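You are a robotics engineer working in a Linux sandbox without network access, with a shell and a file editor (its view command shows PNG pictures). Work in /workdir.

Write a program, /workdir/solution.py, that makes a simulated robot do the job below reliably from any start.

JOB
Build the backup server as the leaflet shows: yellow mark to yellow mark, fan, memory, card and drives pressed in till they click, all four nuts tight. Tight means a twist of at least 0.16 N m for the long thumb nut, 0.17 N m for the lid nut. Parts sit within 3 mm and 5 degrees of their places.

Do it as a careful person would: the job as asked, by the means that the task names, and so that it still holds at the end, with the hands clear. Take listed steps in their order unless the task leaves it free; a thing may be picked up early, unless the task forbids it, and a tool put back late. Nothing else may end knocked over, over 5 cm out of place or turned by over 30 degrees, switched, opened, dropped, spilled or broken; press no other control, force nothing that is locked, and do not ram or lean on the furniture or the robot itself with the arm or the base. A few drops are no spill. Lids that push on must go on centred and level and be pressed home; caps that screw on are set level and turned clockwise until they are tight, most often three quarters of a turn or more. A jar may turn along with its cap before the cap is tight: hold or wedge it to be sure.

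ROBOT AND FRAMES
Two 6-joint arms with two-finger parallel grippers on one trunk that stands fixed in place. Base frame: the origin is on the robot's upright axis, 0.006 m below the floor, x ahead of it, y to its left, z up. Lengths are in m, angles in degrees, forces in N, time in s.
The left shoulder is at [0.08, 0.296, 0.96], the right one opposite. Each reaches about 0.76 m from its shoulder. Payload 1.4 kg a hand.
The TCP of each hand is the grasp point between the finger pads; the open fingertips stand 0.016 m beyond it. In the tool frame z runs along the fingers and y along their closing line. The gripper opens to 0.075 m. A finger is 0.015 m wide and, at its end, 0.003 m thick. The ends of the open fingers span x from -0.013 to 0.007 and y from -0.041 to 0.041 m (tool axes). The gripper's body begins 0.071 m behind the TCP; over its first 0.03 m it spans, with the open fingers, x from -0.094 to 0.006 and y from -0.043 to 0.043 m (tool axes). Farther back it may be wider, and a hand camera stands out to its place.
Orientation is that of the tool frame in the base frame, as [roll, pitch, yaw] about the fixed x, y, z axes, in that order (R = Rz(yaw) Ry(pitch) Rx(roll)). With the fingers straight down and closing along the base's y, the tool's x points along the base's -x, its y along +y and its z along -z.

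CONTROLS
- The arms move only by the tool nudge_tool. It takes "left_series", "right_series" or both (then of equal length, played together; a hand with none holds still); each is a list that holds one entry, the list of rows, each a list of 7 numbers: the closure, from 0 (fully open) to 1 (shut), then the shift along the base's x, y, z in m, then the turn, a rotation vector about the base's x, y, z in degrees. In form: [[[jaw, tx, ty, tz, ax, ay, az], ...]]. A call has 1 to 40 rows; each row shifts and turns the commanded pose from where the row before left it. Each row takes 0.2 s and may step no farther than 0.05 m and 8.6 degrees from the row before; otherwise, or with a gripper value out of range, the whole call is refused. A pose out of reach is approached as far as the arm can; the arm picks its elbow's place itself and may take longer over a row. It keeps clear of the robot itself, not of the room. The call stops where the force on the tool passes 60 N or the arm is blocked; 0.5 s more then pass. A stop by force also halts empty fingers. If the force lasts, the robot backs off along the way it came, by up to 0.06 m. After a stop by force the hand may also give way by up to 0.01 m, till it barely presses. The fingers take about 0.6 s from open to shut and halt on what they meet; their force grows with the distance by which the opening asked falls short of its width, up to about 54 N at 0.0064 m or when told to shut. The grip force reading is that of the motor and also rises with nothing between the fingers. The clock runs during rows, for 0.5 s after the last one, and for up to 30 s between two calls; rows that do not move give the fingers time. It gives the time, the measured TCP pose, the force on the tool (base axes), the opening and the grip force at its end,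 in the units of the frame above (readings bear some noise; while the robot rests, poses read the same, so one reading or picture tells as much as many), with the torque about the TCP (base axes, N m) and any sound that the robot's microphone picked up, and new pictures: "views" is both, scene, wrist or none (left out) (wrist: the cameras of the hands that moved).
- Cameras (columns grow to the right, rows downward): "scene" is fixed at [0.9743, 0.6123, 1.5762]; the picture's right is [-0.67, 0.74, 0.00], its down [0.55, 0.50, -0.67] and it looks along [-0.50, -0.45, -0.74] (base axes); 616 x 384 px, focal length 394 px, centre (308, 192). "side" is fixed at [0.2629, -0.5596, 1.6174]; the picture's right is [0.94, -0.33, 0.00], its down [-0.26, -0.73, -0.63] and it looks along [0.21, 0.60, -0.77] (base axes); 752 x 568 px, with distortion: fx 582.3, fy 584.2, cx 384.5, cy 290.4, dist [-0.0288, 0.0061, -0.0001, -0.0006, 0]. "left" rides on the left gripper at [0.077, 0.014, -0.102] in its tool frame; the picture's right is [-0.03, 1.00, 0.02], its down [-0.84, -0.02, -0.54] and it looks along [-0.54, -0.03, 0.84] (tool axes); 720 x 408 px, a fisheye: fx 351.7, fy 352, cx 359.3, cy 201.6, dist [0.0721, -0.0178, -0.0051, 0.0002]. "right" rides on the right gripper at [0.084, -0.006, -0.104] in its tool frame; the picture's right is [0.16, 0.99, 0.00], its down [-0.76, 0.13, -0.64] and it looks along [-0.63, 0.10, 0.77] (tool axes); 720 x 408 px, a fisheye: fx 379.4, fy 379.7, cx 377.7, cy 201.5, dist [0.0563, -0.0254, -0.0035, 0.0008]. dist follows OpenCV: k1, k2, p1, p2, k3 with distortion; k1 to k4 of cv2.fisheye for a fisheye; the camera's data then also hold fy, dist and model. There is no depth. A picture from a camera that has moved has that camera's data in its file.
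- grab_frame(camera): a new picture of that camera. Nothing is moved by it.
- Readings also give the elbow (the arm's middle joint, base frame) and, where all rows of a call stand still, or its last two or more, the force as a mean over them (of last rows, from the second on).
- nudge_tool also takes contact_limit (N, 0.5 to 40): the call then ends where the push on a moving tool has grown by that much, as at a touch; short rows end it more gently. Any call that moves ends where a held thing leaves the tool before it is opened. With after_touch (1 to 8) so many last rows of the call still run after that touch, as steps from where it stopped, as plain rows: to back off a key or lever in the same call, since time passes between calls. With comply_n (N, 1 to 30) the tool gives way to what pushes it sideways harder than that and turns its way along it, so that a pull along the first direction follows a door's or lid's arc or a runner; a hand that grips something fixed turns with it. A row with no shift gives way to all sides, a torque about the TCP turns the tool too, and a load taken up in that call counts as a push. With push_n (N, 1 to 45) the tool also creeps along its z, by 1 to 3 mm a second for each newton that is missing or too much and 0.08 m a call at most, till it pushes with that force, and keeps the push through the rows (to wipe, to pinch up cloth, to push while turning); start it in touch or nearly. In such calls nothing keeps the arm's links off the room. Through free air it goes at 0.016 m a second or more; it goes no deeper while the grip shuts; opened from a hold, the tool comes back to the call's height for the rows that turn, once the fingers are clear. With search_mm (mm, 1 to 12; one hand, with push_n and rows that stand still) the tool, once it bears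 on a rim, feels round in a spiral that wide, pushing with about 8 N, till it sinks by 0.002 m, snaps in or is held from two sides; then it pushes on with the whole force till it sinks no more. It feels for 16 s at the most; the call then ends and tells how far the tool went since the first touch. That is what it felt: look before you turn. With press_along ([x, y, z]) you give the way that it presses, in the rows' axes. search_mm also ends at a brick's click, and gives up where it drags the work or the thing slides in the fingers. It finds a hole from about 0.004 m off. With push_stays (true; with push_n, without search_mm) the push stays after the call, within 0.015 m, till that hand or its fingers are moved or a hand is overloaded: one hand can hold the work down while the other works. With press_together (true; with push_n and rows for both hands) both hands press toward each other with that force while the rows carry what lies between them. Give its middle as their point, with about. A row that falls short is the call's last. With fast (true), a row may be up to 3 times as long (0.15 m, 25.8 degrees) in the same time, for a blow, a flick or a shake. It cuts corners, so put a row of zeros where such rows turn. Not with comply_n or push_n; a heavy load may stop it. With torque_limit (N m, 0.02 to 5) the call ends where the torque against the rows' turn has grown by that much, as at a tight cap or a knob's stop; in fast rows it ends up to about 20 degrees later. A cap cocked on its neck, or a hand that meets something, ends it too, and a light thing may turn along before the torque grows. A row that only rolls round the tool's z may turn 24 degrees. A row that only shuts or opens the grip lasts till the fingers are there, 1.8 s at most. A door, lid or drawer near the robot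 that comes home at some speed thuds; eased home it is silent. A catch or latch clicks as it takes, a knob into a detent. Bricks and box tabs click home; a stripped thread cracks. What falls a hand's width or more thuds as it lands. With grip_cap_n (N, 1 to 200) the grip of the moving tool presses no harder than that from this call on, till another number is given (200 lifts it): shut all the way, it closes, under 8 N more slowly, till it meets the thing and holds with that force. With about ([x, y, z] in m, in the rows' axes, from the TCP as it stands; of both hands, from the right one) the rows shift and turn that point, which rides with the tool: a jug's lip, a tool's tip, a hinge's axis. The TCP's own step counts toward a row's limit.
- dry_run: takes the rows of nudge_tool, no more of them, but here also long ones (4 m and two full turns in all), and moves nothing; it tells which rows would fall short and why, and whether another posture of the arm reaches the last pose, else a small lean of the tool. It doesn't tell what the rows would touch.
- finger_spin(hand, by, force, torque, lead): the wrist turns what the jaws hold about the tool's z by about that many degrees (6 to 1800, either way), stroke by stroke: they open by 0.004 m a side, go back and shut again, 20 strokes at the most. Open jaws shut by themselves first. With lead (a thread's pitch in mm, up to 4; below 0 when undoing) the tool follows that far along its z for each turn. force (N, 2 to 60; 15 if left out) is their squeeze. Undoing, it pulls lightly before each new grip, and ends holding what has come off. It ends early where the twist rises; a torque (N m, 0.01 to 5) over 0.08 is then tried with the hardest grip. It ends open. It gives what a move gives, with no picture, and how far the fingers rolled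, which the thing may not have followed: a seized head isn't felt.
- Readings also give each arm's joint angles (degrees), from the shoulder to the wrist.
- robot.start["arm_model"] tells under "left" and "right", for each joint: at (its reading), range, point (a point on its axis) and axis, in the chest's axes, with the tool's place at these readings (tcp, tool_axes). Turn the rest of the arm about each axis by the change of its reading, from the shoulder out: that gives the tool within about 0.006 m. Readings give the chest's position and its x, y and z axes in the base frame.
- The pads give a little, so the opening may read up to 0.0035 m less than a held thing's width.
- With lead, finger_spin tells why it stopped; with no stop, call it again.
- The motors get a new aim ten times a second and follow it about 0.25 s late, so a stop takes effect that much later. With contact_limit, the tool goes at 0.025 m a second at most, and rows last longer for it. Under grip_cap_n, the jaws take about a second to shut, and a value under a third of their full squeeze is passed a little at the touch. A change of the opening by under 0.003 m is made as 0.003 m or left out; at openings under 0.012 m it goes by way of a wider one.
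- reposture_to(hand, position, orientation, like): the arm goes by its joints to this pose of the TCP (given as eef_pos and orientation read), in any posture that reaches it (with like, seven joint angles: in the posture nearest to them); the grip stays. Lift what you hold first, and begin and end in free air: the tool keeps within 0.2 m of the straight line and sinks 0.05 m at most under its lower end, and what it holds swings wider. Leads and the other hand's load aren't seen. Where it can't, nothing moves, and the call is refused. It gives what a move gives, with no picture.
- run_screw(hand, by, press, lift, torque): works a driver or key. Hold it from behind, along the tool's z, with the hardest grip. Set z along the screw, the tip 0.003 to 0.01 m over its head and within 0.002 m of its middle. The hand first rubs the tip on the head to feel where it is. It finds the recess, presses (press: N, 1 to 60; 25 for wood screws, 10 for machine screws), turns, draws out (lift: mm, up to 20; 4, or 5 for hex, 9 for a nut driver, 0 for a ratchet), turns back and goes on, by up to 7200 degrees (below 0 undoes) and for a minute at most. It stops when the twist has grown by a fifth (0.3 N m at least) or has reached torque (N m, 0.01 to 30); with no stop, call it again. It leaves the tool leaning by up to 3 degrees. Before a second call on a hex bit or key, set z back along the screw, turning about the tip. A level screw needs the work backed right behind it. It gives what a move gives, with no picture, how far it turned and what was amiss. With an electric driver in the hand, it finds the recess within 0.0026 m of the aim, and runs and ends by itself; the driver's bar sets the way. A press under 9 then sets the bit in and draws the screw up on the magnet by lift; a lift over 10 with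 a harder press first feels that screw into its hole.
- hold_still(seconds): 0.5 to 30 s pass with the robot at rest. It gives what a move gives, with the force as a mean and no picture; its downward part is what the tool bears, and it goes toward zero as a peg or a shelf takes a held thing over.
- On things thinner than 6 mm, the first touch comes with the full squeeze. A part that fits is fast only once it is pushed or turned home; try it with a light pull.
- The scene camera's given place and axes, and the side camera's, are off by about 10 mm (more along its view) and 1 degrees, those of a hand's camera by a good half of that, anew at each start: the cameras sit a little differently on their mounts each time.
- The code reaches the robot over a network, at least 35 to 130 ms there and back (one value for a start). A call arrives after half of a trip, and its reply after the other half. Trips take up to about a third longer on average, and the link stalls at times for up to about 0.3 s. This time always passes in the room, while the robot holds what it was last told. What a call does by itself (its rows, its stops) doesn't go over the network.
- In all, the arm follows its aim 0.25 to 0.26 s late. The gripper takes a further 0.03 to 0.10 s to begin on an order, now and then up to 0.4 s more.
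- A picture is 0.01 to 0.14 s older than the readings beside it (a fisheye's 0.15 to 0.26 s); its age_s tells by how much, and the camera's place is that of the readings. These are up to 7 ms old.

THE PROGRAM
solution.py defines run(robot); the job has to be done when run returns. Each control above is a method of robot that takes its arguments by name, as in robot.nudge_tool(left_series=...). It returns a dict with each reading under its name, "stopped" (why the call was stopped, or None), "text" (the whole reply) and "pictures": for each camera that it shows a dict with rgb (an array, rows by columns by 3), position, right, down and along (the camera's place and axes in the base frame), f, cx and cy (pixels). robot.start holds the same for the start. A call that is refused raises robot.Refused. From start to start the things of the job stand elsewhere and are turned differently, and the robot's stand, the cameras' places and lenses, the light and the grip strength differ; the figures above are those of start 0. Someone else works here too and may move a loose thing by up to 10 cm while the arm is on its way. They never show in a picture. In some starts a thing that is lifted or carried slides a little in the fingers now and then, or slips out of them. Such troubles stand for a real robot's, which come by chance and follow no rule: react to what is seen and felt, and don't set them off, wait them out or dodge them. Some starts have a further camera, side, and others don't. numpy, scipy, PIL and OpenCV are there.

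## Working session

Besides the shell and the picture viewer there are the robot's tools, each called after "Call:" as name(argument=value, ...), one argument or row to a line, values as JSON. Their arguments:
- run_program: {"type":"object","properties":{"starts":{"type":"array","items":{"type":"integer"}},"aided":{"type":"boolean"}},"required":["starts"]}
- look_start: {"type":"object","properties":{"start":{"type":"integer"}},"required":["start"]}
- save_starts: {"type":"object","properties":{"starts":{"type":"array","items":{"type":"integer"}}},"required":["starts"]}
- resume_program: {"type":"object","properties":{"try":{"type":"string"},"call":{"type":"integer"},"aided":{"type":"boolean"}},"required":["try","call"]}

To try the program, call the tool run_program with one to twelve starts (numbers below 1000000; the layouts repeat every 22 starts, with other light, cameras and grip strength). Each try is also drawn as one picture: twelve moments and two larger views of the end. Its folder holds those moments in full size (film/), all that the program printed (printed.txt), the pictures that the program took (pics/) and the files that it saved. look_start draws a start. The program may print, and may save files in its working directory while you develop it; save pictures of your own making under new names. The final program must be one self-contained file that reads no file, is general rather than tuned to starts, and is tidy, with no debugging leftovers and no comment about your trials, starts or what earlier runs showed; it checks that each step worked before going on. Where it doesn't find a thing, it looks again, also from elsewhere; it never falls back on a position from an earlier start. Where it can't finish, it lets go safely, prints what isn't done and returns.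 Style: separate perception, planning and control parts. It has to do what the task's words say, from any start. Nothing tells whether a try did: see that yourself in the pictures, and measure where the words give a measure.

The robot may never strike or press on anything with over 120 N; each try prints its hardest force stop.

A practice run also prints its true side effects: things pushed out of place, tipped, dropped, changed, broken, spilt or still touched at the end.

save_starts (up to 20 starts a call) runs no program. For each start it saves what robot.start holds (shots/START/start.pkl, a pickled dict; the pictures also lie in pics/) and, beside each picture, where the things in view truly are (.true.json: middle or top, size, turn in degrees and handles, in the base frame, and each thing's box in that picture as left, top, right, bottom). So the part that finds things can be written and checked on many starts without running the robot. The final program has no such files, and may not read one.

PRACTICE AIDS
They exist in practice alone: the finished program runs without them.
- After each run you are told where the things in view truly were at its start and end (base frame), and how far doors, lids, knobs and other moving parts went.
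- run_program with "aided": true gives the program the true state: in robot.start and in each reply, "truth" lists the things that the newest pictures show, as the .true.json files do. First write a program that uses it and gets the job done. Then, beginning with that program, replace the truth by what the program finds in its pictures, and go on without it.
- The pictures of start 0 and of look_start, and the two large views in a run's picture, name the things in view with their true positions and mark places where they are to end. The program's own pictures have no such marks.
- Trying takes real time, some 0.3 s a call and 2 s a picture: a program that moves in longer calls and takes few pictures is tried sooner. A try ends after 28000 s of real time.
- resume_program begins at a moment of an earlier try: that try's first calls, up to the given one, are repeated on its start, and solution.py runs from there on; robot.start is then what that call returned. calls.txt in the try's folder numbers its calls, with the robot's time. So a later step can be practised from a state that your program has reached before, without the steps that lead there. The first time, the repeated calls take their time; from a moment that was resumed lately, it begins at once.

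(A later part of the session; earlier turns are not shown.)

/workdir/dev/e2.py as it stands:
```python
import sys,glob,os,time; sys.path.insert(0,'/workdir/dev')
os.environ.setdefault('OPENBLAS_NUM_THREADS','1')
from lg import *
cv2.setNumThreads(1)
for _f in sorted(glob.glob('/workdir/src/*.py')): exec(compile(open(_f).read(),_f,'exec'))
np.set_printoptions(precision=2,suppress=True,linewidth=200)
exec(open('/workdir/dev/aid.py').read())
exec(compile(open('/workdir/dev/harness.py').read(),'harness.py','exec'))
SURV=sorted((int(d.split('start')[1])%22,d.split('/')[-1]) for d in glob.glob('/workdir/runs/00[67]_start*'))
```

```bash
cd /workdir; cat src/m_hands.py src/o_fitting.py src/p_nuts.py
```

```text
# =============================================================================
# Control: taking things and letting them go
# =============================================================================

GRIP_FORCES = {PROCESSOR: 12}
PADS = np.array([0, 0, 0.008])
FINGERTIPS = FINGER_REACH * Z


class Hands:
    """What the hands can do with the things of the job."""

    def __init__(self, rig):
        self.rig, self.scene = rig, rig.scene

    def park(self, arm):
        pose = polar_pose(arm, -35, 0.25, 0.99)
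        if norm(step_between(arm.tool.pose, pose)[:3]) > 0.03:
            self.rig.travel(arm, pose)

    def watch(self, arm, points):
        """Brings a free hand's camera to where it sees the points, and tells whether there was such a place."""
        for pose in itertools.islice(vantages(self.scene, arm, points, (22, 35, 50), (0.2, 0.245, 0.285, 0.33)), 6):
            with suppress(Setback):
                self.rig.travel(arm, pose, FULL_OPENING)
                return True
        return False

    def reach_for(self, hold, part):
        """Puts the open fingers round a part, looking on the way."""
        rig, arm, planned = self.rig, hold.arm, part.pose @ hold.pose
        rig.travel(arm, planned @ shift(z=-APPROACH), hold.width + PICK_SPREAD)
        part.loosen(0.05 * AT_REST)
        if not rig.look([arm], [part]) and part in self.scene.loose_parts():
            part.parent = None
            raise Setback(f'the {part.kind.name} is no longer where it was')
        if norm(step_between(planned, part.pose @ hold.pose)[:3]) > 0.015:
            raise Setback(f'the {part.kind.name} has been moved')
        rig.settle(arm, part.pose @ hold.pose @ shift(z=-0.8 * APPROACH), 1.5 * MM, 3)
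        rig.settle(arm, part.pose @ hold.pose @ shift(z=-6 * MM), 1.5 * MM, 2)
        rig.look([arm], [part])
        rig.settle(arm, part.pose @ hold.pose, 0.6 * MM, 4)
        if norm(step_between(arm.tool.pose, part.pose @ hold.pose)[:3]) > 5 * MM:
            self.withdraw(arm)
            raise Setback(f'the fingers do not get round the {part.kind.name}')

    def grip(self, hold, part):
        """Shuts the fingers on a part, and opens them again unless they find it as wide as it should be."""
        arm = hold.arm
        self.rig.shut(arm, GRIP_FORCES.get(part.kind, FULL_GRIP))
        if not max(hold.width - 5 * MM, 1.5 * MM) < arm.opening < hold.width + 2.5 * MM:
            self.rig.open(arm, hold.width + PICK_SPREAD)
            self.withdraw(arm)
            part.loosen(doubt(4, 8))
            raise Setback(f'the fingers have missed the {part.kind.name}')

    def adopt(self, arm, part):
        """Takes it that the part rides in the hand from now on, squared up by the pads."""
        local = inverse(arm.tool.pose) @ part.pose
        faces = local[:3, :3] * np.sign(local[1, :3])
        face = unit(Y - local[1, 2] * local[:3, 2]) if part.kind.round else faces[:, faces[1].argmax()]
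        pinched = PADS - face * ((PADS - local[:3, 3]) @ face)
        if abs(face @ local[:3, 2]) > 0.7:
            pinched = PADS
        local = shift(y=-pinched[1]) @ turned_about(local, pinched, unit(np.cross(face, Y)), angle_between(face, Y))
        part.put(arm.tool, arm.tool.pose @ local, doubt((2, 0.5, 2), (1.5, 3, 1)))
        arm.load = part

    def pick(self, hold, part):
        """Takes a part and lifts it, straight up as far as the arm can."""
        arm = hold.arm
        self.park(self.scene.other(arm))
        self.reach_for(hold, part)
        self.grip(hold, part)
        self.adopt(arm, part)
        self.rig.lead({arm: [raised(arm, arm.tool.pose, height, 0) for height in (0.012, 0.024, 0.036)]}, 0.007)
        self.check_load(arm)

    def check_load(self, arm):
        """Sees how the part sits in the fingers, if it still does."""
        part = arm.load
        part.loosen(doubt((1.5, 0.1, 1.5), (0.5, 3, 0.3)))
        if not self.rig.look([arm], [part]):
            part.loosen(doubt((6, 0.5, 6), (2, 20, 2)))
            self.rig.look([arm], [part])
        if arm.opening < 1.2 * MM:
            arm.load = part.parent = None
            raise Setback(f'the {part.kind.name} has slipped out of the fingers')

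    def hand_over(self, arm, taking):
        """Passes the part to the other hand in the air."""
        part, giving = arm.load, present_hold(arm)
        self.park(taking.arm)
        self.rig.travel(arm, meeting_pose(self.scene, giving, taking) @ giving.pose)
        with suppress(Setback):
            self.rig.travel(taking.arm, part.pose @ taking.pose @ shift(z=-2 * APPROACH), taking.width + 2 * PICK_SPREAD)
            self.rig.look(self.scene.arms, [part])
        self.reach_for(taking, part)
        self.grip(taking, part)
        self.let_go(arm, taking.arm.tool, PICK_SPREAD)
        self.adopt(taking.arm, part)
        self.park(arm)
        self.check_load(taking.arm)

    def set_down(self, arm, rest):
        """Stands the part in a pose in the open."""
        rig, scene, part = self.rig, self.scene, arm.load
        self.park(scene.other(arm))
        rig.travel(arm, shift(z=0.025) @ rest @ inverse(part.local))
        rig.look([arm], scene.landmarks())
        self.check_load(arm)
        rig.settle(arm, shift(z=6 * MM) @ rest @ inverse(part.local), MM, 3)
        rig.lead({arm: [shift(z=-6 * MM) @ rest @ inverse(part.local)]}, 0.003)
        self.let_go(arm, scene.table, PICK_SPREAD)
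        rig.look([arm], [part])

    def let_go(self, arm, support, spread=RELEASE_SPREAD):
        """Leaves the part to what now bears it."""
        part = arm.load
        self.rig.lead({arm: [arm.tool.pose]})
        part.ride_on(support, doubt(1, 1.5))
        arm.load = None
        self.rig.open(arm, arm.opening + spread + 2 * MM)
        self.withdraw(arm)

    def slide_frame(self, way):
        """Takes the frame by two posts and slides it over the table."""
        rig, scene, frame = self.rig, self.scene, self.scene.frame
        grasps = post_grasps(scene, way)
        for arm in grasps:
            self.park(arm)
        for arm, grasp in grasps.items():
            rig.travel(arm, raised(arm, frame.pose @ grasp @ shift(z=-APPROACH), 0.03), 0.04)
            if not rig.look([arm], [frame]):
                raise Setback('the frame is no longer where it was')
        for arm, grasp in grasps.items():
            rig.settle(arm, frame.pose @ grasp, MM, 4)
        try:
            for arm in grasps:
                rig.shut(arm, 25)
                if arm.opening < 4 * MM:
                    raise Setback('the fingers have missed a post of the frame')
            moves = swept([frame.pose, *way[1:]]) @ inverse(frame.pose)
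            rig.lead({arm: moves @ arm.tool.pose for arm in grasps})
            frame.local = inverse(frame.base) @ moves[-1] @ frame.pose
        finally:
            frame.loosen(ON_TABLE)
            rig.lead({arm: [arm.tool.pose] for arm in grasps})
            for arm in grasps:
                rig.open(arm, 0.04)
            for arm in grasps:
                rig.lead({arm: [raised(arm, arm.tool.pose, 0.07)]})
        for arm in grasps:
            rig.look([arm], [frame])
            self.park(arm)

    def withdraw(self, arm):
        """Draws the fingers back along their length, as far as the arm can."""
        poses = arm.tool.pose @ np.array([shift(z=-share * APPROACH) for share in (0.4, 0.8, 1.1)])
        self.rig.lead({arm: poses[:max(1, np.isfinite(strain(arm, poses, 0)).sum())]})

    def press_on(self, arm, point, forces):
        """Presses down at a point that the hand or its load touches, harder and harder till something clicks."""
        rig, pose, before = self.rig, arm.tool.pose, self.rig.clicks
        try:
            for force in forces:
                rig.lead({arm: [pose]}, 0.008, -force * Z, point)
                if rig.clicks > before or pose[2, 3] - arm.tool.pose[2, 3] > (8 + 0.2 * force) * MM:
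                    break
        finally:
            rig.lead({arm: [pose]}, 0.03)
        return rig.clicks > before

    def touch(self, hold, part):
        """Stands the shut fingertips on a part."""
        rig, arm = self.rig, hold.arm
        self.park(self.scene.other(arm))
        rig.travel(arm, part.pose @ hold.pose @ shift(z=-0.02), 0.04)
        rig.look([arm], self.scene.landmarks() + [part])
        rig.shut(arm, FULL_GRIP)
        rig.settle(arm, shift(z=4 * MM) @ part.pose @ hold.pose, MM, 4)
        rig.lead({arm: [shift(z=-3 * MM) @ part.pose @ hold.pose]}, 0.003)


# =============================================================================
# Control: fitting a part into its seat
# =============================================================================

TOUCH = 3.0
PRESSES = 12, 22, 32, 42, 50


def offset(place=(0, 0, 0), spin=(0, 0, 0)):
    return np.r_[place, spin].astype(float)


def star_strokes(first, count, radius):
    """Aims that criss-cross a growing circle and turn a part of that radius to and fro."""
    for k in range(first, first + count):
        reach = min(1 + 0.15 * k, 3.2) * MM
        yield offset(reach * turn(Z, 153 * k)[:3, 0], 0.4 * reach * np.sin(1.9 * k) / radius * Z)


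class Fitting:
    """A part that goes with a hand, and its seat. Offsets are steps from home, in the frame's axes."""

    def __init__(self, hands, arm, part, seat, twin):
        self.hands, self.rig, self.scene = hands, hands.rig, hands.scene
        self.arm, self.part, self.seat, self.twin = arm, part, seat, twin
        self.depth, self.entered = np.array([seat.depth, seat.entered]) * MM * self.scene.scale
        self.radius = norm(part.kind.model.corners[:, :2]).max()
        self.watchers = [arm]

    def offset(self):
        return step_between(self.twin, inverse(self.scene.seat_pose(self.seat)) @ self.part.pose)

    def tool_at(self, aim, height):
        return self.scene.seat_pose(self.seat) @ shift(z=height) @ stepped(self.twin, aim) @ inverse(self.part.local)

    def miss(self, aim):
        """How far the part is beside an aim, at its worse end."""
        step = self.offset() - aim
        return norm(step[:2]) + (0 if self.part.kind.round else 0.7 * self.radius * abs(step[5]))

    def look(self):
        """Tells whether both the part and the server were seen."""
        self.part.loosen(0.01 * IN_FINGERS)
        self.arm.tool.loosen(doubt(1, 0.4))
        self.scene.frame.loosen(doubt((0.2, 0.2, 0), (0, 0, 0.1)))
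        seen = self.rig.look(self.watchers, self.scene.landmarks() + [self.part])
        return self.part in seen and len(seen) > 1

    def come_over(self):
        """Brings the part over its seat, and the other hand's camera to the side of it."""
        self.rig.travel(self.arm, self.tool_at(offset(), self.depth + 0.018 + 0.1 * self.radius))
        skin = self.part.kind.model.skin
        foot = thinned(skin[skin[:, 2] < skin[:, 2].min() + MM], self.radius / 2)
        foot = (foot + MM * (unit(foot * (1, 1, 0)) - Z)) * self.scene.scale
        other = self.scene.other(self.arm)
        if self.hands.watch(other, carry(shift(z=self.depth + 5 * MM) @ self.scene.seat_pose(self.seat) @ self.twin, foot)):
            self.watchers.append(other)
        self.part.loosen(doubt((2, 0.1, 2), (0.5, 3, 0.3)))

    def hover(self, height, tolerance):
        """Holds the part that high over its seat, looking and correcting till it is seen to be there."""
        for _ in range(4):
            if not (self.look() or self.look()):
                raise Setback(f'the {self.part.kind.name} cannot be seen over its seat')
            uneven = abs(self.offset()[2] - height) + self.radius * norm(self.offset()[3:5])
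            if self.miss(offset()) < tolerance and uneven < 2 * tolerance + 1.5 * MM:
                return
            self.rig.settle(self.arm, self.tool_at(offset(), height), 0.6 * tolerance, 4)

    def touch_down(self, aim, height):
        """Lowers the part till it bears lightly on what is at that height."""
        self.rig.lead({self.arm: [self.tool_at(aim, height - 2 * MM)]}, 0.003)
        self.bear(aim, -TOUCH * Z)

    def land(self):
        self.hover(self.depth + 7 * MM + 0.05 * self.radius, 3 * MM)
        self.hover(self.depth + 2 * MM + 0.015 * self.radius, MM)
        self.touch_down(offset(), self.depth)

    def bear(self, aim, force):
        """Leads the part to an offset at its present height, where it presses with a force (the frame's axes)."""
        pose = self.tool_at(aim, self.offset()[2])
        self.rig.lead({self.arm: [pose]}, 0.004, self.scene.frame.pose[:3, :3] @ force, self.part.pose[:3, 3])

    def rub(self, strokes, until):
        """Slides the part about till it has sunk to a height, with as much drag as its friction needs."""
        drag, bias = 0.6, offset()
        for aim in strokes:
            here = self.offset()
            if here[2] < until or norm(here[:2]) > 6 * MM:
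                return
            way = unit((aim - here)[:3] * (1, 1, 0))
            self.bear(aim + bias, drag * way - TOUCH * Z)
            miss = (aim - self.offset())[:3] * (1, 1, 0)
            drag = np.clip(drag + 0.15 * miss @ way / MM, 0, 3)
            bias = np.clip(bias + offset(0.3 * miss), -3 * MM, 3 * MM)

    def sink(self):
        """Takes the part, once it has entered, as far down as it goes under a light push."""
        heights = [np.inf, self.offset()[2]]
        for k in range(14):
            self.bear(self.offset() * (0.7, 0.7, 0, 0, 0, 0.5), 0.5 * turn(Z, 153 * k)[:3, 0] - 1.5 * TOUCH * Z)
            heights.append(self.offset()[2])
            if heights[-3] - heights[-1] < 0.7 * MM:
                return

    def enter(self):
        """Feels the part into its seat; where it doesn't go, lifts it and begins anew."""
        for _ in range(4):
            self.land()
            self.bear(offset(), -TOUCH * Z)
            self.rub(star_strokes(0, 18, self.radius), self.entered)
            if self.offset()[2] < self.entered:
                self.sink()
            self.look()
            if self.offset()[2] < self.entered and norm(self.offset()[:2]) < (4 if any(self.seat.slot) else 2.2) * MM:
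                return
            self.rig.lead({self.arm: [shift(z=self.depth + 0.014 - self.offset()[2]) @ self.arm.tool.pose]}, 0.005)
        raise Setback(f'the {self.part.kind.name} does not go into its seat')

    def centre(self, aim):
        """Lifts the part off and sets it on again till it is seen to bear where it is aimed."""
        bias = offset()
        for _ in range(4):
            if self.miss(aim) > MM:
                height = self.offset()[2]
                self.rig.settle(self.arm, self.tool_at(aim + bias, height + 3 * MM), 0.5 * MM, 4)
                self.touch_down(aim + bias, height)
                self.look()
                bias += 0.6 * (aim - self.offset()) * (1, 1, 0, 0, 0, 1)

    def press_in(self):
        """Presses the part in, far enough to stand by itself; where it doesn't go, tries a little to either side."""
        across = unit(np.cross(Z, self.seat.slot))
        for aside in 0, 1.3, -1.3, 0, 2.2, -2.2:
            if self.part.kind in (MEMORY, CARD):
                self.centre(offset(aside * MM * across))
            clicked = self.hands.press_on(self.arm, carry(self.arm.tool.pose, PADS), PRESSES)
            self.look()
            if clicked or self.offset()[2] < (4 * MM if self.part.kind in (MEMORY, CARD) else self.entered):
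                return
        raise Setback(f'the {self.part.kind.name} does not go into its slot')

    def lay(self):
        """Stands the fingertips on the rim of the seat, so that the part between them can drop in."""
        self.land()
        for _ in range(4):
            self.look()
            if norm(self.offset()[:2]) < 0.5 * MM:
                return
            self.rub([offset()] * 3, -np.inf)


# =============================================================================
# Control: running a nut down its stud
# =============================================================================

PITCH = 0.8 * MM
RUNNING_GRIP = 25
SNUG, TIGHT = 0.18, 0.34  # N m as read, with the wrist's own friction


class Spanner:
    """A hand that turns a nut clockwise, stroke by stroke. Its angles count about the stud."""

    def __init__(self, hands, nut, seat):
        self.hands, self.rig, self.scene = hands, hands.rig, hands.scene
        self.nut, self.seat = nut, seat
        self.hold, self.angles = widest_stroke(self.scene, nut, seat)
        self.arm = self.hold.arm
        self.height = self.seen_height()

    def seen_height(self):
        return (inverse(self.scene.seat_pose(self.seat)) @ self.nut.pose)[2, 3]

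    def tool_at(self, angles):
        return self.scene.seat_pose(self.seat) @ shift(z=max(self.height, 0)) @ turn(Z, angles) @ self.hold.pose

    def twist(self, angles, **options):
        """Turns through the angles, bearing down a little, and gives the twist (N m) that is left against it."""
        self.rig.lead({self.arm: self.tool_at(angles)}, 0.04, -1.5 * Z, self.arm.tool.pose[:3, 3], **options)
        return self.arm.torque[2]

    def grip(self, force):
        self.rig.shut(self.arm, force)
        if abs(self.arm.opening - self.hold.width) > 4.5 * MM:
            raise Setback(f'the fingers have missed the {self.nut.kind.name}')

    def stroke(self):
        """Grips, turns, lets go and swings back. Gives the twist that was met."""
        rig, arm = self.rig, self.arm
        self.grip(RUNNING_GRIP)
        met = self.twist(self.angles[1:], fast=True)
        self.height -= PITCH * np.ptp(self.angles) / 360
        rig.open(arm, self.hold.width + PICK_SPREAD)
        rig.lead({arm: self.tool_at(self.angles[::-1])}, 0.04, fast=True)
        rig.settle(arm, self.tool_at(self.angles[0]), 1.5 * MM, 2)
        return met

    def come_on(self):
        self.hands.park(self.scene.other(self.arm))
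        self.rig.travel(self.arm, self.tool_at(self.angles[0]) @ shift(z=-APPROACH), self.hold.width + PICK_SPREAD)
        self.rig.look([self.arm], self.scene.landmarks() + [self.nut])
        self.height = self.seen_height()
        for back in 0.7 * APPROACH, 0:
            self.rig.settle(self.arm, self.tool_at(self.angles[0]) @ shift(z=-back), MM, 2)

    def tighten(self):
        """Twists a little at a time with the hardest grip, and tells whether the nut has withstood enough."""
        self.grip(FULL_GRIP)
        tight = any(self.twist(self.angles[:1] - angle) > TIGHT for angle in (3, 4.5, 6, 8, 11, 15, 20, 27))
        self.rig.open(self.arm, self.hold.width + PICK_SPREAD)
        self.rig.settle(self.arm, self.tool_at(self.angles[0]), 1.5 * MM, 2)
        return tight

    def run_down(self):
        """Turns the nut till it is tight, or has had more turns than its height calls for."""
        self.come_on()
        tight = False
        while not tight and self.height > -2.5 * MM:
            met = self.stroke()
            tight = (met > SNUG and self.height < 3 * MM or self.height < -1.5 * MM) and self.tighten()
        self.hands.withdraw(self.arm)
        return tight
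```

```bash
cd /workdir; cat src/z_job.py src/e_scene.py
```

```text
# =============================================================================
# The job
# =============================================================================

# Stations of the left and the right camera over the table: bearing, radius, height, tilt, lean and roll.
HALF_SWEEP = [((-5, 0.30, 0.94, -12, 0, 0), (42, 0.33, 0.94, -5, 0, -20)),
              ((0, 0.42, 0.95, 8, -15, 80), (30, 0.46, 0.95, 15, 10, -90)),
              ((0, 0.44, 0.95, 10, 10, -80), (20, 0.44, 0.95, 10, -10, 70))]
SWEEP = np.array([[(-22, 0.36, 0.94, 0, -10, 70)] * 2, *HALF_SWEEP, *(pair[::-1] for pair in HALF_SWEEP[::-1]),
                  [(-40, 0.26, 0.95, -12, 0, 0)] * 2])
TRIES = 7


class Job:
    """The leaflet's steps in their order, each checked before the next."""

    def __init__(self, robot):
        self.scene = Scene(robot.start)
        self.rig = Rig(robot, self.scene)
        self.hands = Hands(self.rig)
        self.sweeps = 0
        self.placed, self.clicks_before, self.done = {}, 0, []

    def look_round(self):
        """Surveys the table, each time from other places."""
        for arm in self.scene.arms if self.scene.frame.found else []:
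            self.hands.park(arm)
            self.rig.open(arm)
        change = np.sin(2.2 * self.sweeps) * np.array([(10, 0.02, 0, 8, 0, 25), (-10, 0.02, 0, 8, 0, -25)])
        self.sweeps += 1
        Survey(self.scene, self.rig.sweep(SWEEP + change)).find_all()

    def find(self, things, sweeps):
        for _ in range(sweeps):
            if not all(thing.found for thing in things):
                self.look_round()

    def bring_frame(self):
        """Slides the frame to where the arms can work on it, after putting aside what lies in its way."""
        scene, hands = self.scene, self.hands
        for _ in range(3):
            way = frame_way(scene)
            if not way:
                return
            for part in in_the_way(scene, way):
                hold = way_aside(scene, part, way)[0]
                hands.pick(hold, part)
                hands.set_down(hold.arm, way_aside(scene, part, way, present_hold(hold.arm))[1])
            hands.slide_frame(way)

    def fetch(self, seat):
        """Gets a part for the seat into a hand that can seat it, and gives their fitting."""
        scene, hands = self.scene, self.hands
        for _ in range(6):
            if not any(arm.load for arm in scene.arms):
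                self.pick_for(seat)
            arm, = (arm for arm in scene.arms if arm.load)
            move = Itinerary(scene, arm.load, seat).from_hold(present_hold(arm))
            if move.action == SEAT:
                return Fitting(hands, arm, arm.load, seat, move.target)
            if move.action is None:
                break
            (hands.hand_over if move.action == HAND_OVER else hands.set_down)(arm, move.target)
        raise Setback(f'the {seat.kind.name} does not come to lie right in a hand')

    def pick_for(self, seat):
        scene = self.scene
        self.find([part for part in scene.parts if part.kind is seat.kind], 1)
        moves = {part: Itinerary(scene, part, seat).from_rest() for part in scene.loose_parts() if part.kind is seat.kind}
        if not any(move.action for move in moves.values()):
            raise Setback(f'no {seat.kind.name} is within reach')
        part = min(moves, key=lambda part: moves[part].cost)
        self.hands.pick(moves[part].hold, part)

    def place(self, seat):
        """Puts a part into the seat and lets go of it."""
        fitting = self.fetch(seat)
        fitting.come_over()
        self.clicks_before = self.rig.clicks
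        if seat.kind is PROCESSOR:
            fitting.lay()
        else:
            fitting.enter()
        if seat.clicks and self.rig.clicks == self.clicks_before:
            fitting.press_in()
        self.placed[seat] = fitting.part
        self.hands.let_go(fitting.arm, self.scene.frame)
        self.inspect(seat, fitting.watchers)

    def errors(self, seat):
        """How far the part in a seat is from home: sideways, upwards, and in degrees."""
        part, home = self.placed[seat], self.scene.seat_pose(seat)
        step = step_between(home, part.pose)
        return norm(step[:2]), step[2], part.kind.apart(home, part.pose)

    def inspect(self, seat, arms):
        """Looks at the part in a seat; one that has come out of it counts as loose again."""
        scene, part = self.scene, self.placed[seat]
        seen = part in self.rig.look(arms, dict.fromkeys(scene.landmarks() + [part]))
        aside, height, angle = self.errors(seat)
        if self.rig.clicks == self.clicks_before and (not seen or aside > 4.5 * MM or height > (seat.entered + 2) * MM or angle > 20):
            del self.placed[seat]
            part.ride_on(scene.table, doubt(2, 5))
            part.parent = part.parent if seen else None
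            raise Setback(f'the {part.kind.name} has not stayed in its seat')

    def bed_in(self, seat):
        """Rubs the processor about under the fingertips, so that it drops off the rim of its socket."""
        scene, part = self.scene, self.placed[seat]
        hold = touch_on(scene, part, seat)
        self.hands.touch(hold, part)
        part.ride_on(hold.arm.tool, doubt(0, 0))
        try:
            fitting = Fitting(self.hands, hold.arm, part, seat, np.eye(4))
            fitting.rub(star_strokes(6, 8, fitting.radius), -np.inf)
            self.rig.lead({hold.arm: [hold.arm.tool.pose]})
        finally:
            part.put(scene.frame, scene.seat_pose(seat), doubt(1.5, 2))
        self.hands.withdraw(hold.arm)
        self.rig.open(hold.arm)
        self.inspect(seat, [hold.arm])

    def press_home(self, seat):
        """Presses a part down with the fingertips, towards its higher end."""
        part = self.placed[seat]
        end = np.array(seat.slot) * MM
        hold = touch_on(self.scene, part, seat, end * np.clip(part.pose[2, :3] @ end / (3 * MM), -0.6, 0.6))
        self.hands.touch(hold, part)
        self.hands.press_on(hold.arm, carry(hold.arm.tool.pose, FINGERTIPS), PRESSES)
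        self.hands.withdraw(hold.arm)
        part.loosen(doubt((0.5, 0.5, 3), 2))
        self.inspect(seat, [hold.arm])

    def screw_down(self, seat):
        spanner = Spanner(self.hands, self.placed[seat], seat)
        tight = spanner.run_down()
        self.placed[seat].put(self.scene.frame, self.scene.seat_pose(seat), doubt((0.5, 0.5, 1.5 if tight else 5), 1))
        self.inspect(seat, [spanner.arm])
        if not tight:
            raise Setback(f'the {seat.kind.name} is not tight yet')

    def is_home(self, seat):
        aside, height, angle = self.errors(seat)
        return aside < 3 * MM and height < 2.2 * MM and angle < 4 and (self.rig.clicks > self.clicks_before or not seat.clicks)

    def install(self, seat):
        if seat not in self.placed:
            self.place(seat)
        if seat.kind is PROCESSOR:
            self.bed_in(seat)
        elif seat.kind.round:
            self.screw_down(seat)
        elif seat.clicks and not self.is_home(seat):
            self.press_home(seat)
        if not self.is_home(seat):
            raise Setback(f'the {seat.kind.name} is not home yet')
        self.done.append(seat)

    def recover(self):
        """Gets the hands into free air, and sees what they still hold."""
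        for arm in self.scene.arms:
            with suppress(Setback):
                if not arm.load:
                    self.rig.open(arm, arm.opening + RELEASE_SPREAD)
                if arm.tool.pose[2, 3] < self.scene.table.pose[2, 3] + 0.16:
                    self.rig.lead({arm: [raised(arm, arm.tool.pose, 0.035, 0)]})
                if arm.load:
                    self.hands.check_load(arm)

    def empty_hands(self):
        """Sets down in the open what the hands hold."""
        for arm in self.scene.arms:
            if arm.load:
                self.hands.set_down(arm, way_aside(self.scene, arm.load, [self.scene.frame.pose] * 2, present_hold(arm))[1])

    def persist(self, step, *arguments):
        """Tries a step till it works, taking stock anew now and then, and tells whether it did."""
        for attempt in range(TRIES):
            try:
                if attempt and not any(arm.load and arm.load.kind in ON_EDGE + (PROCESSOR,) for arm in self.scene.arms):
                    if attempt % 2 == 0 or not arguments:
                        self.empty_hands()
                        self.look_round()
                step(*arguments)
                return True
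            except Setback as setback:
                print(f'Setback: {setback}.')
                self.recover()
        return False

    def build(self):
        self.find(self.scene.things, 2)
        self.find([self.scene.frame], 2)
        if self.scene.frame.found:
            self.persist(self.bring_frame)
            for seat in SEATS:
                if not self.persist(self.install, seat):
                    break

    def finish(self):
        """Lets go, gets the hands clear, and tells what is left undone."""
        with suppress(Setback):
            self.empty_hands()
        for arm in self.scene.arms:
            with suppress(Setback):
                self.hands.park(arm)
        undone = [seat.kind.name for seat in SEATS if seat not in self.done]
        print(f'Not done: {", ".join(undone)}.' if undone else 'The server is built.')


def run(robot):
    job = Job(robot)
    job.build()
    job.finish()


# =============================================================================
# Perception: keeping track of the scene
# =============================================================================

TABLE_TOP = Model([box((100, 1100), 900, (-30, 0), TABLE)], spacing=500)
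LEAFLET = Model([box((x, x + 50), 215, (0, min(x + 55, 285)), WHITE) for x in range(0, 350, 50)], spacing=500)

# How far a thing may have slid unnoticed, by what bears it.
ON_TABLE, AT_REST = doubt((10, 10, 0), (0, 0, 4)), doubt((9, 9, 2), (4, 4, 8))
IN_SEAT, IN_FINGERS = doubt(3, 4), doubt((3, 0.3, 3), (0.6, 5, 0.4))


class Scene:
    """The arms, the table and the things of the job, kept up to date from readings and pictures."""

    def __init__(self, start):
        self.belief = Belief()
        self.arms = [Arm(self.belief, name, start) for name in ('left', 'right')]
        self.size = Numbers(self.belief, [1.0], [0.045])
        self.table = Node(self.belief, None, shift(z=0.74), doubt((0, 0, 12), 0))
        self.frame = Thing(self.belief, FRAME, self.size)
        self.board = Thing(self.belief, PARTS_BOARD, self.size)
        self.lid_board = Thing(self.belief, LID_BOARD, Numbers(self.belief, [1.0], [0.045]))
        self.parts = [Thing(self.belief, seat.kind, self.size) for seat in SEATS]
        self.things = [self.frame, self.board, self.lid_board] + self.parts
        self.sink, self.lid = (part for part in self.parts if part.kind in (SINK, LID))
        self.edge, self.leaflet = np.eye(4), shift(2)

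    @property
    def scale(self):
        return self.size.values[0]

    def read(self, reply):
        for arm in self.arms:
            arm.read(reply)

    def other(self, arm):
        return self.arms[arm is self.arms[0]]

    def bodies(self, without=()):
        """The table and what is known to be on it or in the hands."""
        things = [thing for thing in self.things if thing.found and thing not in without]
        return [thing.body() for thing in things] + [self.leaflet_body(), Body(TABLE_TOP, self.table.pose, 1.0)]

    def leaflet_body(self):
        return Body(LEAFLET, self.table.pose @ self.leaflet, 1.0)

    def overhang(self, points):
        """How far points lie beyond the table's near edge."""
        return (self.edge[:3, 3] - points) @ self.edge[:3, 0]

    def clashes(self, thing):
        """Whether a thing would take up much of the same room as something else."""
        def share_inside(a, b):
            points = carry(inverse(b.pose) @ a.pose, a.model.skin * a.scale) / b.scale
            return np.mean(b.model.distance(points, 0.01) < 2 * MM)

        own, others = thing.body(), [other.body() for other in [self.frame] + self.parts if other.found and other is not thing]
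        shares = [max(share_inside(own, other), share_inside(other, own)) for other in others]
        return max(shares + [share_inside(own, self.leaflet_body())]) > 0.3

    def loose_parts(self):
        return [part for part in self.parts if part.parent in (self.table, self.board)]

    def landmarks(self):
        """The frame, and the topmost of the large parts built into it."""
        return [self.frame] + [part for part in (self.sink, self.lid) if part.parent is self.frame][-1:]

    def seat_pose(self, seat):
        """Where a part belongs. The fan's seat goes with the heat sink, which has some play."""
        place = shift(*np.array(seat.place) * MM * self.scale)
        if seat.kind is FAN and self.sink.parent is self.frame:
            place = shift(*self.sink.local[:2, 3], place[2, 3]) @ turn(Z, heading(self.sink.local[:, 0]))
        return self.frame.pose @ place


class Sight:
    """A picture just taken by an arm's camera, to be compared with the scene."""

    def __init__(self, scene, arm, picture):
        self.scene, self.arm, self.view = scene, arm, View(picture)

    def as_seen(self, bodies):
        to_camera = inverse(self.arm.camera.pose)
        return [body._replace(pose=to_camera @ body.pose) for body in bodies]

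    @property
    def hands(self):
        return self.as_seen([arm.body() for arm in self.scene.arms])

    @cached_property
    def past_hands(self):
        """The picture, blanked where the hands are in the way."""
        return np.where(self.view.covered(self.hands)[..., None], np.float32(np.nan), self.view.image)

    def expected(self, stride):
        """The depth and the colour that the known things would give the picture."""
        rays = self.view.rays(self.view.grid(stride))
        depth, colours = cast(self.as_seen(self.scene.bodies()) + self.hands, rays.reshape(-1, 3))[:2]
        return depth.astype(np.float32).reshape(rays.shape[:2]), colours.reshape(rays.shape[:2])

    def relative(self, node, scaled):
        """A node's pose in the camera's axes, and how its look changes with each unknown."""
        camera, origin = self.arm.camera, node.pose[:3, 3]
        pose = inverse(camera.pose) @ node.pose
        slopes = step_axes(camera.pose).T @ (node.slopes(origin) - camera.slopes(origin))
        if scaled:
            slopes[:3, node.size.slots] = -pose[:3, 3:] / node.scale
        return pose, slopes

    def believe(self, node, fit, error, scaled=True):
        """Takes a fit into the belief; the error is that of the model."""
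        scale = node.scale if scaled else 1

        def measure():
            pose, slopes = self.relative(node, scaled)
            pose[:3, 3] *= scale / node.scale if scaled else 1
            return step_between(pose, fit.pose), slopes

        information = fit.information @ inverse(np.eye(6) + error @ fit.information)
        self.scene.belief.fuse(measure, information, rounds=3 if norm(measure()[0][:3]) > 4 * MM else 1)

    def fit_fingers(self):
        """Learns how the camera sits on the hand."""
        error = doubt(0.4, 0.15)
        covariance = self.scene.belief.doubt(self.relative(self.arm.tool, False)[1]) + error
        hand, = self.as_seen([self.arm.body()])
        start = rough_fit(self.view, hand, [], self.view.image, covariance)
        fit = fine_fit(self.view, hand._replace(pose=start), [], hand.pose, covariance)
        if fit.score > 0.65:
            self.believe(self.arm.tool, fit, error, scaled=False)
        return fit

    def model_error(self, thing):
        """How far a fit may be off because edges lie a little otherwise than modelled: most of all in depth."""
        middle, radius = carry(inverse(self.arm.camera.pose), thing.middle), thing.kind.model.radius
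        blur = (0.2 * MM + 0.0007 * norm(middle)) / radius
        return doubt(0.2, np.degrees(0.6 * blur)) + np.pad(np.outer(middle, middle) * blur ** 2, (0, 3))

    def fit(self, thing, leeway=None):
        """Looks for a thing near where it is believed to be, or a leeway (its parent's axes) farther."""
        covariance = self.scene.belief.doubt(self.relative(thing, True)[1]) + doubt(0.3, 0.2)
        if leeway is not None:
            axes = step_axes(inverse(self.arm.camera.pose) @ thing.base)
            covariance = covariance + axes @ leeway @ axes.T
        body, *others, table = self.as_seen([thing.body()] + self.scene.bodies(without=[thing]))
        others.append(table._replace(pose=table.pose @ shift(z=-0.03)))
        start = rough_fit(self.view, body, others, self.past_hands, covariance)
        return fine_fit(self.view, body._replace(pose=start), others + self.hands, body.pose, covariance + self.model_error(thing))

    def take(self, thing, fit):
        """Believes a fit that is good enough, and tells whether it was."""
        if fit.score > 0.5:
            self.believe(thing, fit, self.model_error(thing))
        return fit.score > 0.5


def track(sights, thing):
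    """Brings a thing's pose up to date, and tells whether it was seen. It may have slid on what bears it."""
    scene = sights[0].scene
    leeways = {scene.frame: IN_SEAT, **{arm.tool: IN_FINGERS for arm in scene.arms}}
    leeway = leeways.get(thing.parent, AT_REST if thing in scene.parts else ON_TABLE)

    def gain(sight):
        fit, moved = sight.fit(thing), sight.fit(thing, leeway)
        return (moved.score - max(fit.score, 0.53)) * (moved.count > max(0.7 * fit.count, 25))

    if max(map(gain, sights)) > 0.07:
        thing.loosen(leeway)
    return any([sight.take(thing, sight.fit(thing)) for sight in sights])
```

```bash
cd /workdir; cat src/g_survey.py; cat dev/x6.py dev/logs.py; cat solution.py
```

```text
# =============================================================================
# Perception: finding the things, first on the charts and then by their edges
# =============================================================================

class Survey:
    """Pictures of the table from many sides; the last reply must be the robot's latest."""

    def __init__(self, scene, replies):
        self.scene = scene
        self.shots = list(pairs(replies, scene.arms))
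        greys = {arm: [] for arm in scene.arms}
        for sight in self.sights():
            fingers = sight.view.covered(sight.as_seen([sight.arm.body()]))[::COARSE, ::COARSE]
            greys[sight.arm].append(tones_of(sight.view)[fingers])
        self.greys = {arm: np.median(np.vstack(tones), axis=0) for arm, tones in greys.items()}
        self.masks = [(sight.view, inverse(sight.arm.camera.pose), sight.view.covered(sight.hands)) for sight in self.sights()]

    def sights(self, indices=None):
        """Takes the arms back, in thought, to each picture in turn."""
        for index in range(len(self.shots)) if indices is None else indices:
            reply, arm = self.shots[index]
            self.scene.read(reply)
            yield Sight(self.scene, arm, reply['pictures'][arm.name])
        self.scene.read(self.shots[-1][0])

    def best_views(self, thing):
        """The pictures that show a thing, those first that show it largest and whole."""
        points, merits = carry(thing.pose, thing.kind.model.points[:60] * thing.scale), []
        for view, to_camera, hidden in self.masks:
            pixels = view.project(carry(to_camera, points))
            columns, rows = pixels[view.inside(pixels, 8)].astype(int).T
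            share = np.sum(~hidden[rows, columns]) / len(points)
            merits.append((share > 0.35) * share ** 2 / norm(carry(to_camera, thing.middle)))
        return np.argsort(merits)[::-1][:np.count_nonzero(merits)]

    def follow(self, thing, pose, leeway, most):
        """Fits a thing to the pictures, from a guess on and the best fits first, and tells how well that went."""
        thing.put(self.scene.table, pose, leeway)
        scores = dict.fromkeys(self.best_views(thing)[:most], 0.0)
        left, bar = list(scores), 0.78
        while left and bar > 0.49:
            for sight, index in zip(self.sights(tuple(left)), tuple(left)):
                fit = sight.fit(thing)
                scores[index] = fit.score * (fit.count > 15 and fit.share > 0.2)
                if scores[index] > bar and sight.take(thing, fit):
                    left.remove(index)
            bar = min(bar - 0.09, max(scores.values()) - 0.01)
        return sum(sorted(scores.values())[-3:]) / np.clip(np.count_nonzero(list(scores.values())) + 0.4, 1, 3)

    def open_cells(self, *things):
        """The cells of the chart that lie on the table, within reach, and neither under the leaflet nor near these things."""
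        scene = self.scene
        cells = (scene.overhang(CHART) < 0) & (norm((abs(CHART) - scene.arms[0].linkage.root)[..., :2]) < 0.78)
        back, aside, _ = np.moveaxis(carry(inverse(scene.leaflet), CHART), -1, 0)
        cells &= (back < 0) | (abs(aside) > 0.2 + back / 2)
        for thing in things:
            cells &= (norm((CHART - thing.middle)[..., :2]) > 0.2) | (not thing.found)
        return cells

    def find_flat(self, top, thing, allowed, leeway, least):
        """Tries a large flat thing where the top view suggests it, and keeps the best if it is good enough."""
        colours, best, where = seen_from_above(thing.kind, thing.scale), least, None
        yaws = range(0, 180, 4) if thing.kind is LID else heading(self.scene.edge[:, 1]) + np.arange(-40, 41, 4)
        for pose in itertools.islice(top.matches(colours, yaws, allowed), 4):
            pose = self.scene.table.pose @ pose @ shift(z=0.006 * (thing.kind is LID))
            if best < least + 0.25:
                with self.scene.belief.on_trial():
                    score = self.follow(thing, pose, leeway, 5)
                best, where = (score + 0.03, pose) if score > best else (best, where)
        if where is not None:
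            self.follow(thing, where, leeway, None)
            top.explain(thing)

    def find_frame(self):
        """Finds the frame in single pictures, as they don't agree before it has shown how the arms truly stand."""
        scene, leeway, greens, trials = self.scene, doubt((12, 12, 0), (0, 0, 3)), [], [(0.55, None)]
        for sight in self.sights():
            sight.fit_fingers()
            greens.append(np.sum((tones_of(sight.view) - self.greys[sight.arm]) @ (0, 1, -0.5) < -0.45))
        if scene.frame.found:
            with scene.belief.on_trial():
                trials.append((self.follow(scene.frame, scene.frame.pose, leeway, 7) + 0.1, scene.frame.pose))
        for index in np.argsort(greens)[:-7:-1]:
            if trials[-1][0] < 0.72:
                matches = TopView(self, [index]).matches(seen_from_above(FRAME, scene.scale), range(0, 360, 4), self.open_cells())
                pose = scene.table.pose @ next(matches)
                with scene.belief.on_trial():
                    trials.append((self.follow(scene.frame, pose, leeway, 7), pose))
        pose = max(trials, key=lambda trial: trial[0])[1]
        if pose is not None:
            self.follow(scene.frame, pose, leeway, None)

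    def find_workplace(self):
        """Finds the table's edge, the leaflet, the lid and the boards round the frame."""
        scene, frame, top = self.scene, self.scene.frame, TopView(self)
        top.explain(frame)
        nearer = norm(CHART) < norm(frame.pose[:2, 3]) - 0.08
        scene.edge = next(top.matches(np.repeat([[WOOD] * 251, [TABLE] * 251], 6, axis=0), np.arange(-60, 60, 0.7), nearer))
        back, aside, _ = np.moveaxis((CHART - frame.middle) @ scene.edge[:3, :3], -1, 0)
        yaws, behind = heading(scene.edge[:, 0]) + np.arange(-24, 25, 3), (back > 0.1) & (abs(aside) < 0.2)
        scene.leaflet = next(top.matches(np.repeat([[TABLE] * 91, [WHITE] * 91], 8, axis=0), yaws, behind))
        self.find_lid(top)
        for board, other in (scene.board, scene.lid), (scene.lid_board, scene.board):
            self.find_flat(top, board, self.open_cells(frame, other) & (scene.overhang(CHART) < -0.1), ON_TABLE, 0.5)

    def find_lid(self, top):
        self.find_flat(top, self.scene.lid, self.open_cells(), doubt((8, 8, 3), (1.5, 1.5, 3)), 0.7)

    def find_part(self, chart, part):
        """Tries a part at the chart's guesses, and keeps the best if it is good enough."""
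        tilt = 1.5 if part.kind.round else 5
        leeway, best, where = doubt((4, 4, 3), (tilt, tilt, 9)), 0.68, None
        for cells in itertools.islice(chart.likely_cells(part.kind), 4):
            for colour_score, pose in chart.guesses(part, cells, 6) if best < 0.85 else []:
                odds = 0.4 * colour_score + 0.04 * (pose[2, 2] - 1) - 0.25 * (pose[2, 2] < -0.5)
                if best < 0.88 + odds and colour_score > 0.08:
                    with self.scene.belief.on_trial():
                        score = self.follow(part, pose, leeway, 3) + odds
                        if score > best and not self.scene.clashes(part):
                            best, where = score, part.pose
        if where is not None:
            self.follow(part, where, leeway / 4, 6)
            chart.explain(part)

    def find_parts(self):
        """Looks for all the small parts whose places aren't known."""
        chart = ColourChart(self, self.open_cells())
        for part in sorted(self.scene.parts, key=lambda part: (part.kind in (SINK, FAN), -part.kind.model.radius)):
            if not part.found and part.kind is not LID:
                self.find_part(chart, part)

    def load_board(self):
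        """Turns the parts board so that its tall racks are by the drives, and lets the parts on it go with it."""
        scene, board = self.scene, self.scene.board
        places = {part: carry(inverse(board.pose), part.middle) for part in scene.parts if part.parent is scene.table}
        if all(part.parent is not board for part in scene.parts) and sum(places[part][1] for part in places if part.kind is DRIVE) < 0:
            board.local = board.local @ turn(Z, 180)
        for part, place in places.items():
            if (abs(place) < PARTS_BOARD.model.corners.max(0) * scene.scale - 0.02)[:2].all():
                part.ride_on(board, doubt(0, 0))

    def find_all(self):
        """Checks that the known things are still there, and looks for the others."""
        scene = self.scene
        self.find_frame()
        if not scene.frame.found:
            return
        if scene.board.found:
            self.follow(scene.board, scene.board.pose, ON_TABLE, 6)
        else:
            self.find_workplace()
        for part in scene.loose_parts():
            if self.follow(part, part.pose, AT_REST / 9, 5) < 0.55:
                part.parent = None
        if not scene.lid.found:
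            self.find_lid(TopView(self))
        self.find_parts()
        if scene.board.found:
            self.load_board()
import e2
exec(compile(open('/workdir/dev/logs.py').read(),'logs.py','exec'),e2.__dict__)
from e2 import *
def run(robot):
    try: e2.run(LogRobot(robot))
    except Exception: say(traceback.format_exc()); print(traceback.format_exc()[-300:])
e2.TRIES=3
def build(s):
    D.job=s; s.find(s.scene.things,2); s.persist(s.bring_frame)
    for k,seat in enumerate(SEATS):
        if D.t>1500 or (k in(2,3,4) and SEATS[1] not in s.done) or (k>10 and SEATS[10] not in s.done): continue
        if not s.persist(s.install,seat):
            with suppress(Setback): s.empty_hands()
            for a in s.scene.arms:
                if a.load:
                    with suppress(Setback): s.hands.park(a)
                    a.load.parent=None; a.load=None; s.rig.open(a)
Job.build=build
# dev logging by wrapping
def wrap(cls,name):
    def deco(f):
        old=getattr(cls,name); setattr(cls,name,lambda s,*a,**k:f(s,lambda:old(s,*a,**k),*a,**k))
    return deco
D.o=[]; D.bear=[]; D.pics=True
def short(th): return th.kind.name.split()[-1][:5]
@wrap(Sight,'believe')
def _(s,go,node,f,*a,**k):
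    if isinstance(node,Thing): D.o.append('%s:%s %.2f/%d d%.1f'%(s.arm.name[0],short(node),f.score,f.count,norm(sb(s.relative(node,1)[0],f.pose)[:3])))
    return go()
@wrap(Rig,'sights')
def _(s,go,arms):
    D.sights=go(); pickle.dump(s.scene,open('sc_%d.pkl'%D.n,'wb')); return D.sights
@wrap(Rig,'look')
def _(s,go,arms,things):
    D.o=[]; r=go(); say('  #%d look'%D.n,*D.o,*['MISS '+short(t) for t in things if t not in r])
    for si in D.sights: cv2.imwrite('o_%d%s.jpg'%(D.n,si.arm.name[0]),overlay(si,[t for t in things if t.found],k=2)[...,::-1])
    return r
def mmdeg(o): return np.r_[o[:3]*1e3,np.degrees(o[3:])].round(1)
def true_off(sc,part,seat):
    try: return (true_rel(sc,part)-np.r_[seat.place,0,0]).round(1)
    except Exception: return None
def flush():
    if D.bear:
        with open('rub.txt','a') as f: print('#%d'%D.n,'\n',np.array2string(np.array(D.bear).round(1).T,max_line_width=400),file=f)
        say('     strokes',len(D.bear),'z',' '.join('%.1f'%b[2] for b in D.bear)); D.bear=[]
@wrap(Fitting,'look')
def _(s,go):
    flush(); b=mmdeg(s.offset()); r=go(); say('     was',b[:3],'est',mmdeg(s.offset()),'true',true_off(s.scene,s.part,s.seat)); return r
@wrap(Fitting,'bear')
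def _(s,go,aim,force):
    go(); D.bear.append(np.r_[mmdeg(s.offset()),aim[:2]*1e3,force[:2],s.arm.force[2]])
@wrap(Hands,'watch')
def _(s,go,arm,points):
    t=time.process_time(); r=go(); e=arm.camera.pose[:3,3]-points.mean(0); o=s.scene.other(arm).camera.pose[:3,3]-points.mean(0)
    say('  vantage',r,'el %.0f d %.2f apart %.0f cpu %.1f'%(90-angle_between(e,Z),norm(e),angle_between(e,o),time.process_time()-t)); return r
@wrap(Hands,'grip')
def _(s,go,hold,part):
    say('  miss',sb(part.pose@hold.pose,hold.arm.tool.pose).round(1)); go(); say('  width %.1f/%.1f'%(hold.arm.opening*1e3,hold.width*1e3),D.last[hold.arm.name+'_gripper_force'])
@wrap(Rig,'lead')
def _(s,go,paths,stride=0,force=np.zeros(3),*a,**k):
    r=go()
    if norm(force)>8:
        for arm,p in paths.items(): say('     press',force[2],sb(p[-1],arm.tool.pose).round(1),arm.force)
    return r
@wrap(Spanner,'twist')
def _(s,go,angles,**k):
    T0=s.arm.torque[2]; r=go(); say('     twist %.0f'%np.ptp(angles),'T %.2f>%.2f'%(T0,r),'lag',sb(s.tool_at(angles[-1]),s.arm.tool.pose).round(1),'h %.1f'%(s.height*1e3),'grip',D.last[s.arm.name+'_gripper_force'],'t',D.t); return r
_print=print
def print(*a,**k):
    if k: return _print(*a,**k)
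    flush(); say('!!',*a)
    if not a[0].startswith('Setback'): _print(*a)
def gs(h): return '%s(lean %.0f off %.0f wedge %.0f)'%(h.arm.name[0],slant(h.pose),1e3*norm(carry(h.pose,FINGERTIPS)[:2]),90-angle_between(h.pose[:3,1],Z))
def true_err(sc,th):
    try:
        f=[t for t in D.truth if t['name']=='server frame'][0]; G=true_poses(f,FRAME,f['size'][0]/.26)[0]@inverse(sc.frame.pose); m=carry(G,th.middle)
        t=min((t for t in D.truth if t['name'].endswith(th.kind.name)),key=lambda t:norm(m-t['centre'])); return round(1e3*norm((m-t['centre'])[:2])),round(angle_between(th.pose[:3,2],Z)),t['tilt']
    except Exception: return 999,0,0
@wrap(Job,'look_round')
def _(s,go):
    go(); E={t:true_err(s.scene,t) if t.found else None for t in s.scene.things}; say('* survey #%d scale %.3f'%(D.n,s.scene.scale),*['%s:%s'%(short(t),e) for t,e in E.items() if not e or e[0]>12 or abs(e[1]-e[2])>9]); checkpoint(s,'survey')
@wrap(Job,'persist')
def _(s,go,step,*a):
    n=SEATS.index(a[0]) if a else 'f'; say('* STEP',n,a[0].kind.name if a else ''); r=go(); checkpoint(s,'p%s'%n); return r
@wrap(Job,'inspect')
def _(s,go,seat,arms):
    p=s.placed[seat]
    try: go()
    finally:
        if seat in s.placed: say('* => %s est %.1f %.1f %.1f'%(short(p),*np.array(s.errors(seat))*(1e3,1e3,1)),'true',true_off(s.scene,p,seat),'clicks',s.rig.clicks-s.clicks_before)
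@wrap(Hands,'pick')
def _(s,go,hold,part): say('* pick #%d'%D.n,short(part),gs(hold),'slant %.0f'%slant(part.pose@hold.pose)); go(); say('  in hand',sb(inverse(hold.pose),part.local).round(1))
@wrap(Hands,'hand_over')
def _(s,go,arm,t): say('* hand over #%d'%D.n,gs(t)); go(); say('  in hand',sb(inverse(t.pose),t.arm.load.local).round(1))
@wrap(Hands,'set_down')
def _(s,go,arm,rest): p=arm.load; go(); say('* set down #%d'%D.n,rest[:3,3],'off',sb(rest,p.pose)[:3].round(),true_err(s.scene,p))
@wrap(Hands,'slide_frame')
def _(s,go,way): go(); say('* slid #%d'%D.n,*[np.r_[p[:2,3],heading(p[:,0])] for p in(way[0],way[-1])],'off',sb(way[-1],s.scene.frame.pose).round()[[0,1,5]])
@wrap(Hands,'press_on')
def _(s,go,*a): r=go(); say('  pressed #%d'%D.n,r); return r
@wrap(Fitting,'come_over')
def _(s,go): go(); checkpoint((D.job,s),'ov%d'%SEATS.index(s.seat))
@wrap(Job,'build')
def _(s,go): D.job=s; go()
FAST=eval(open('/workdir/dev/fast.txt').read())
@wrap(Job,'screw_down')
def _(s,go,seat):
    if SEATS.index(seat) not in FAST: go()
@wrap(Job,'is_home')
def _(s,go,seat): return go() or SEATS.index(seat) in FAST
import sys; sys.path.insert(0,'/workdir/dev')
from x6 import run
```

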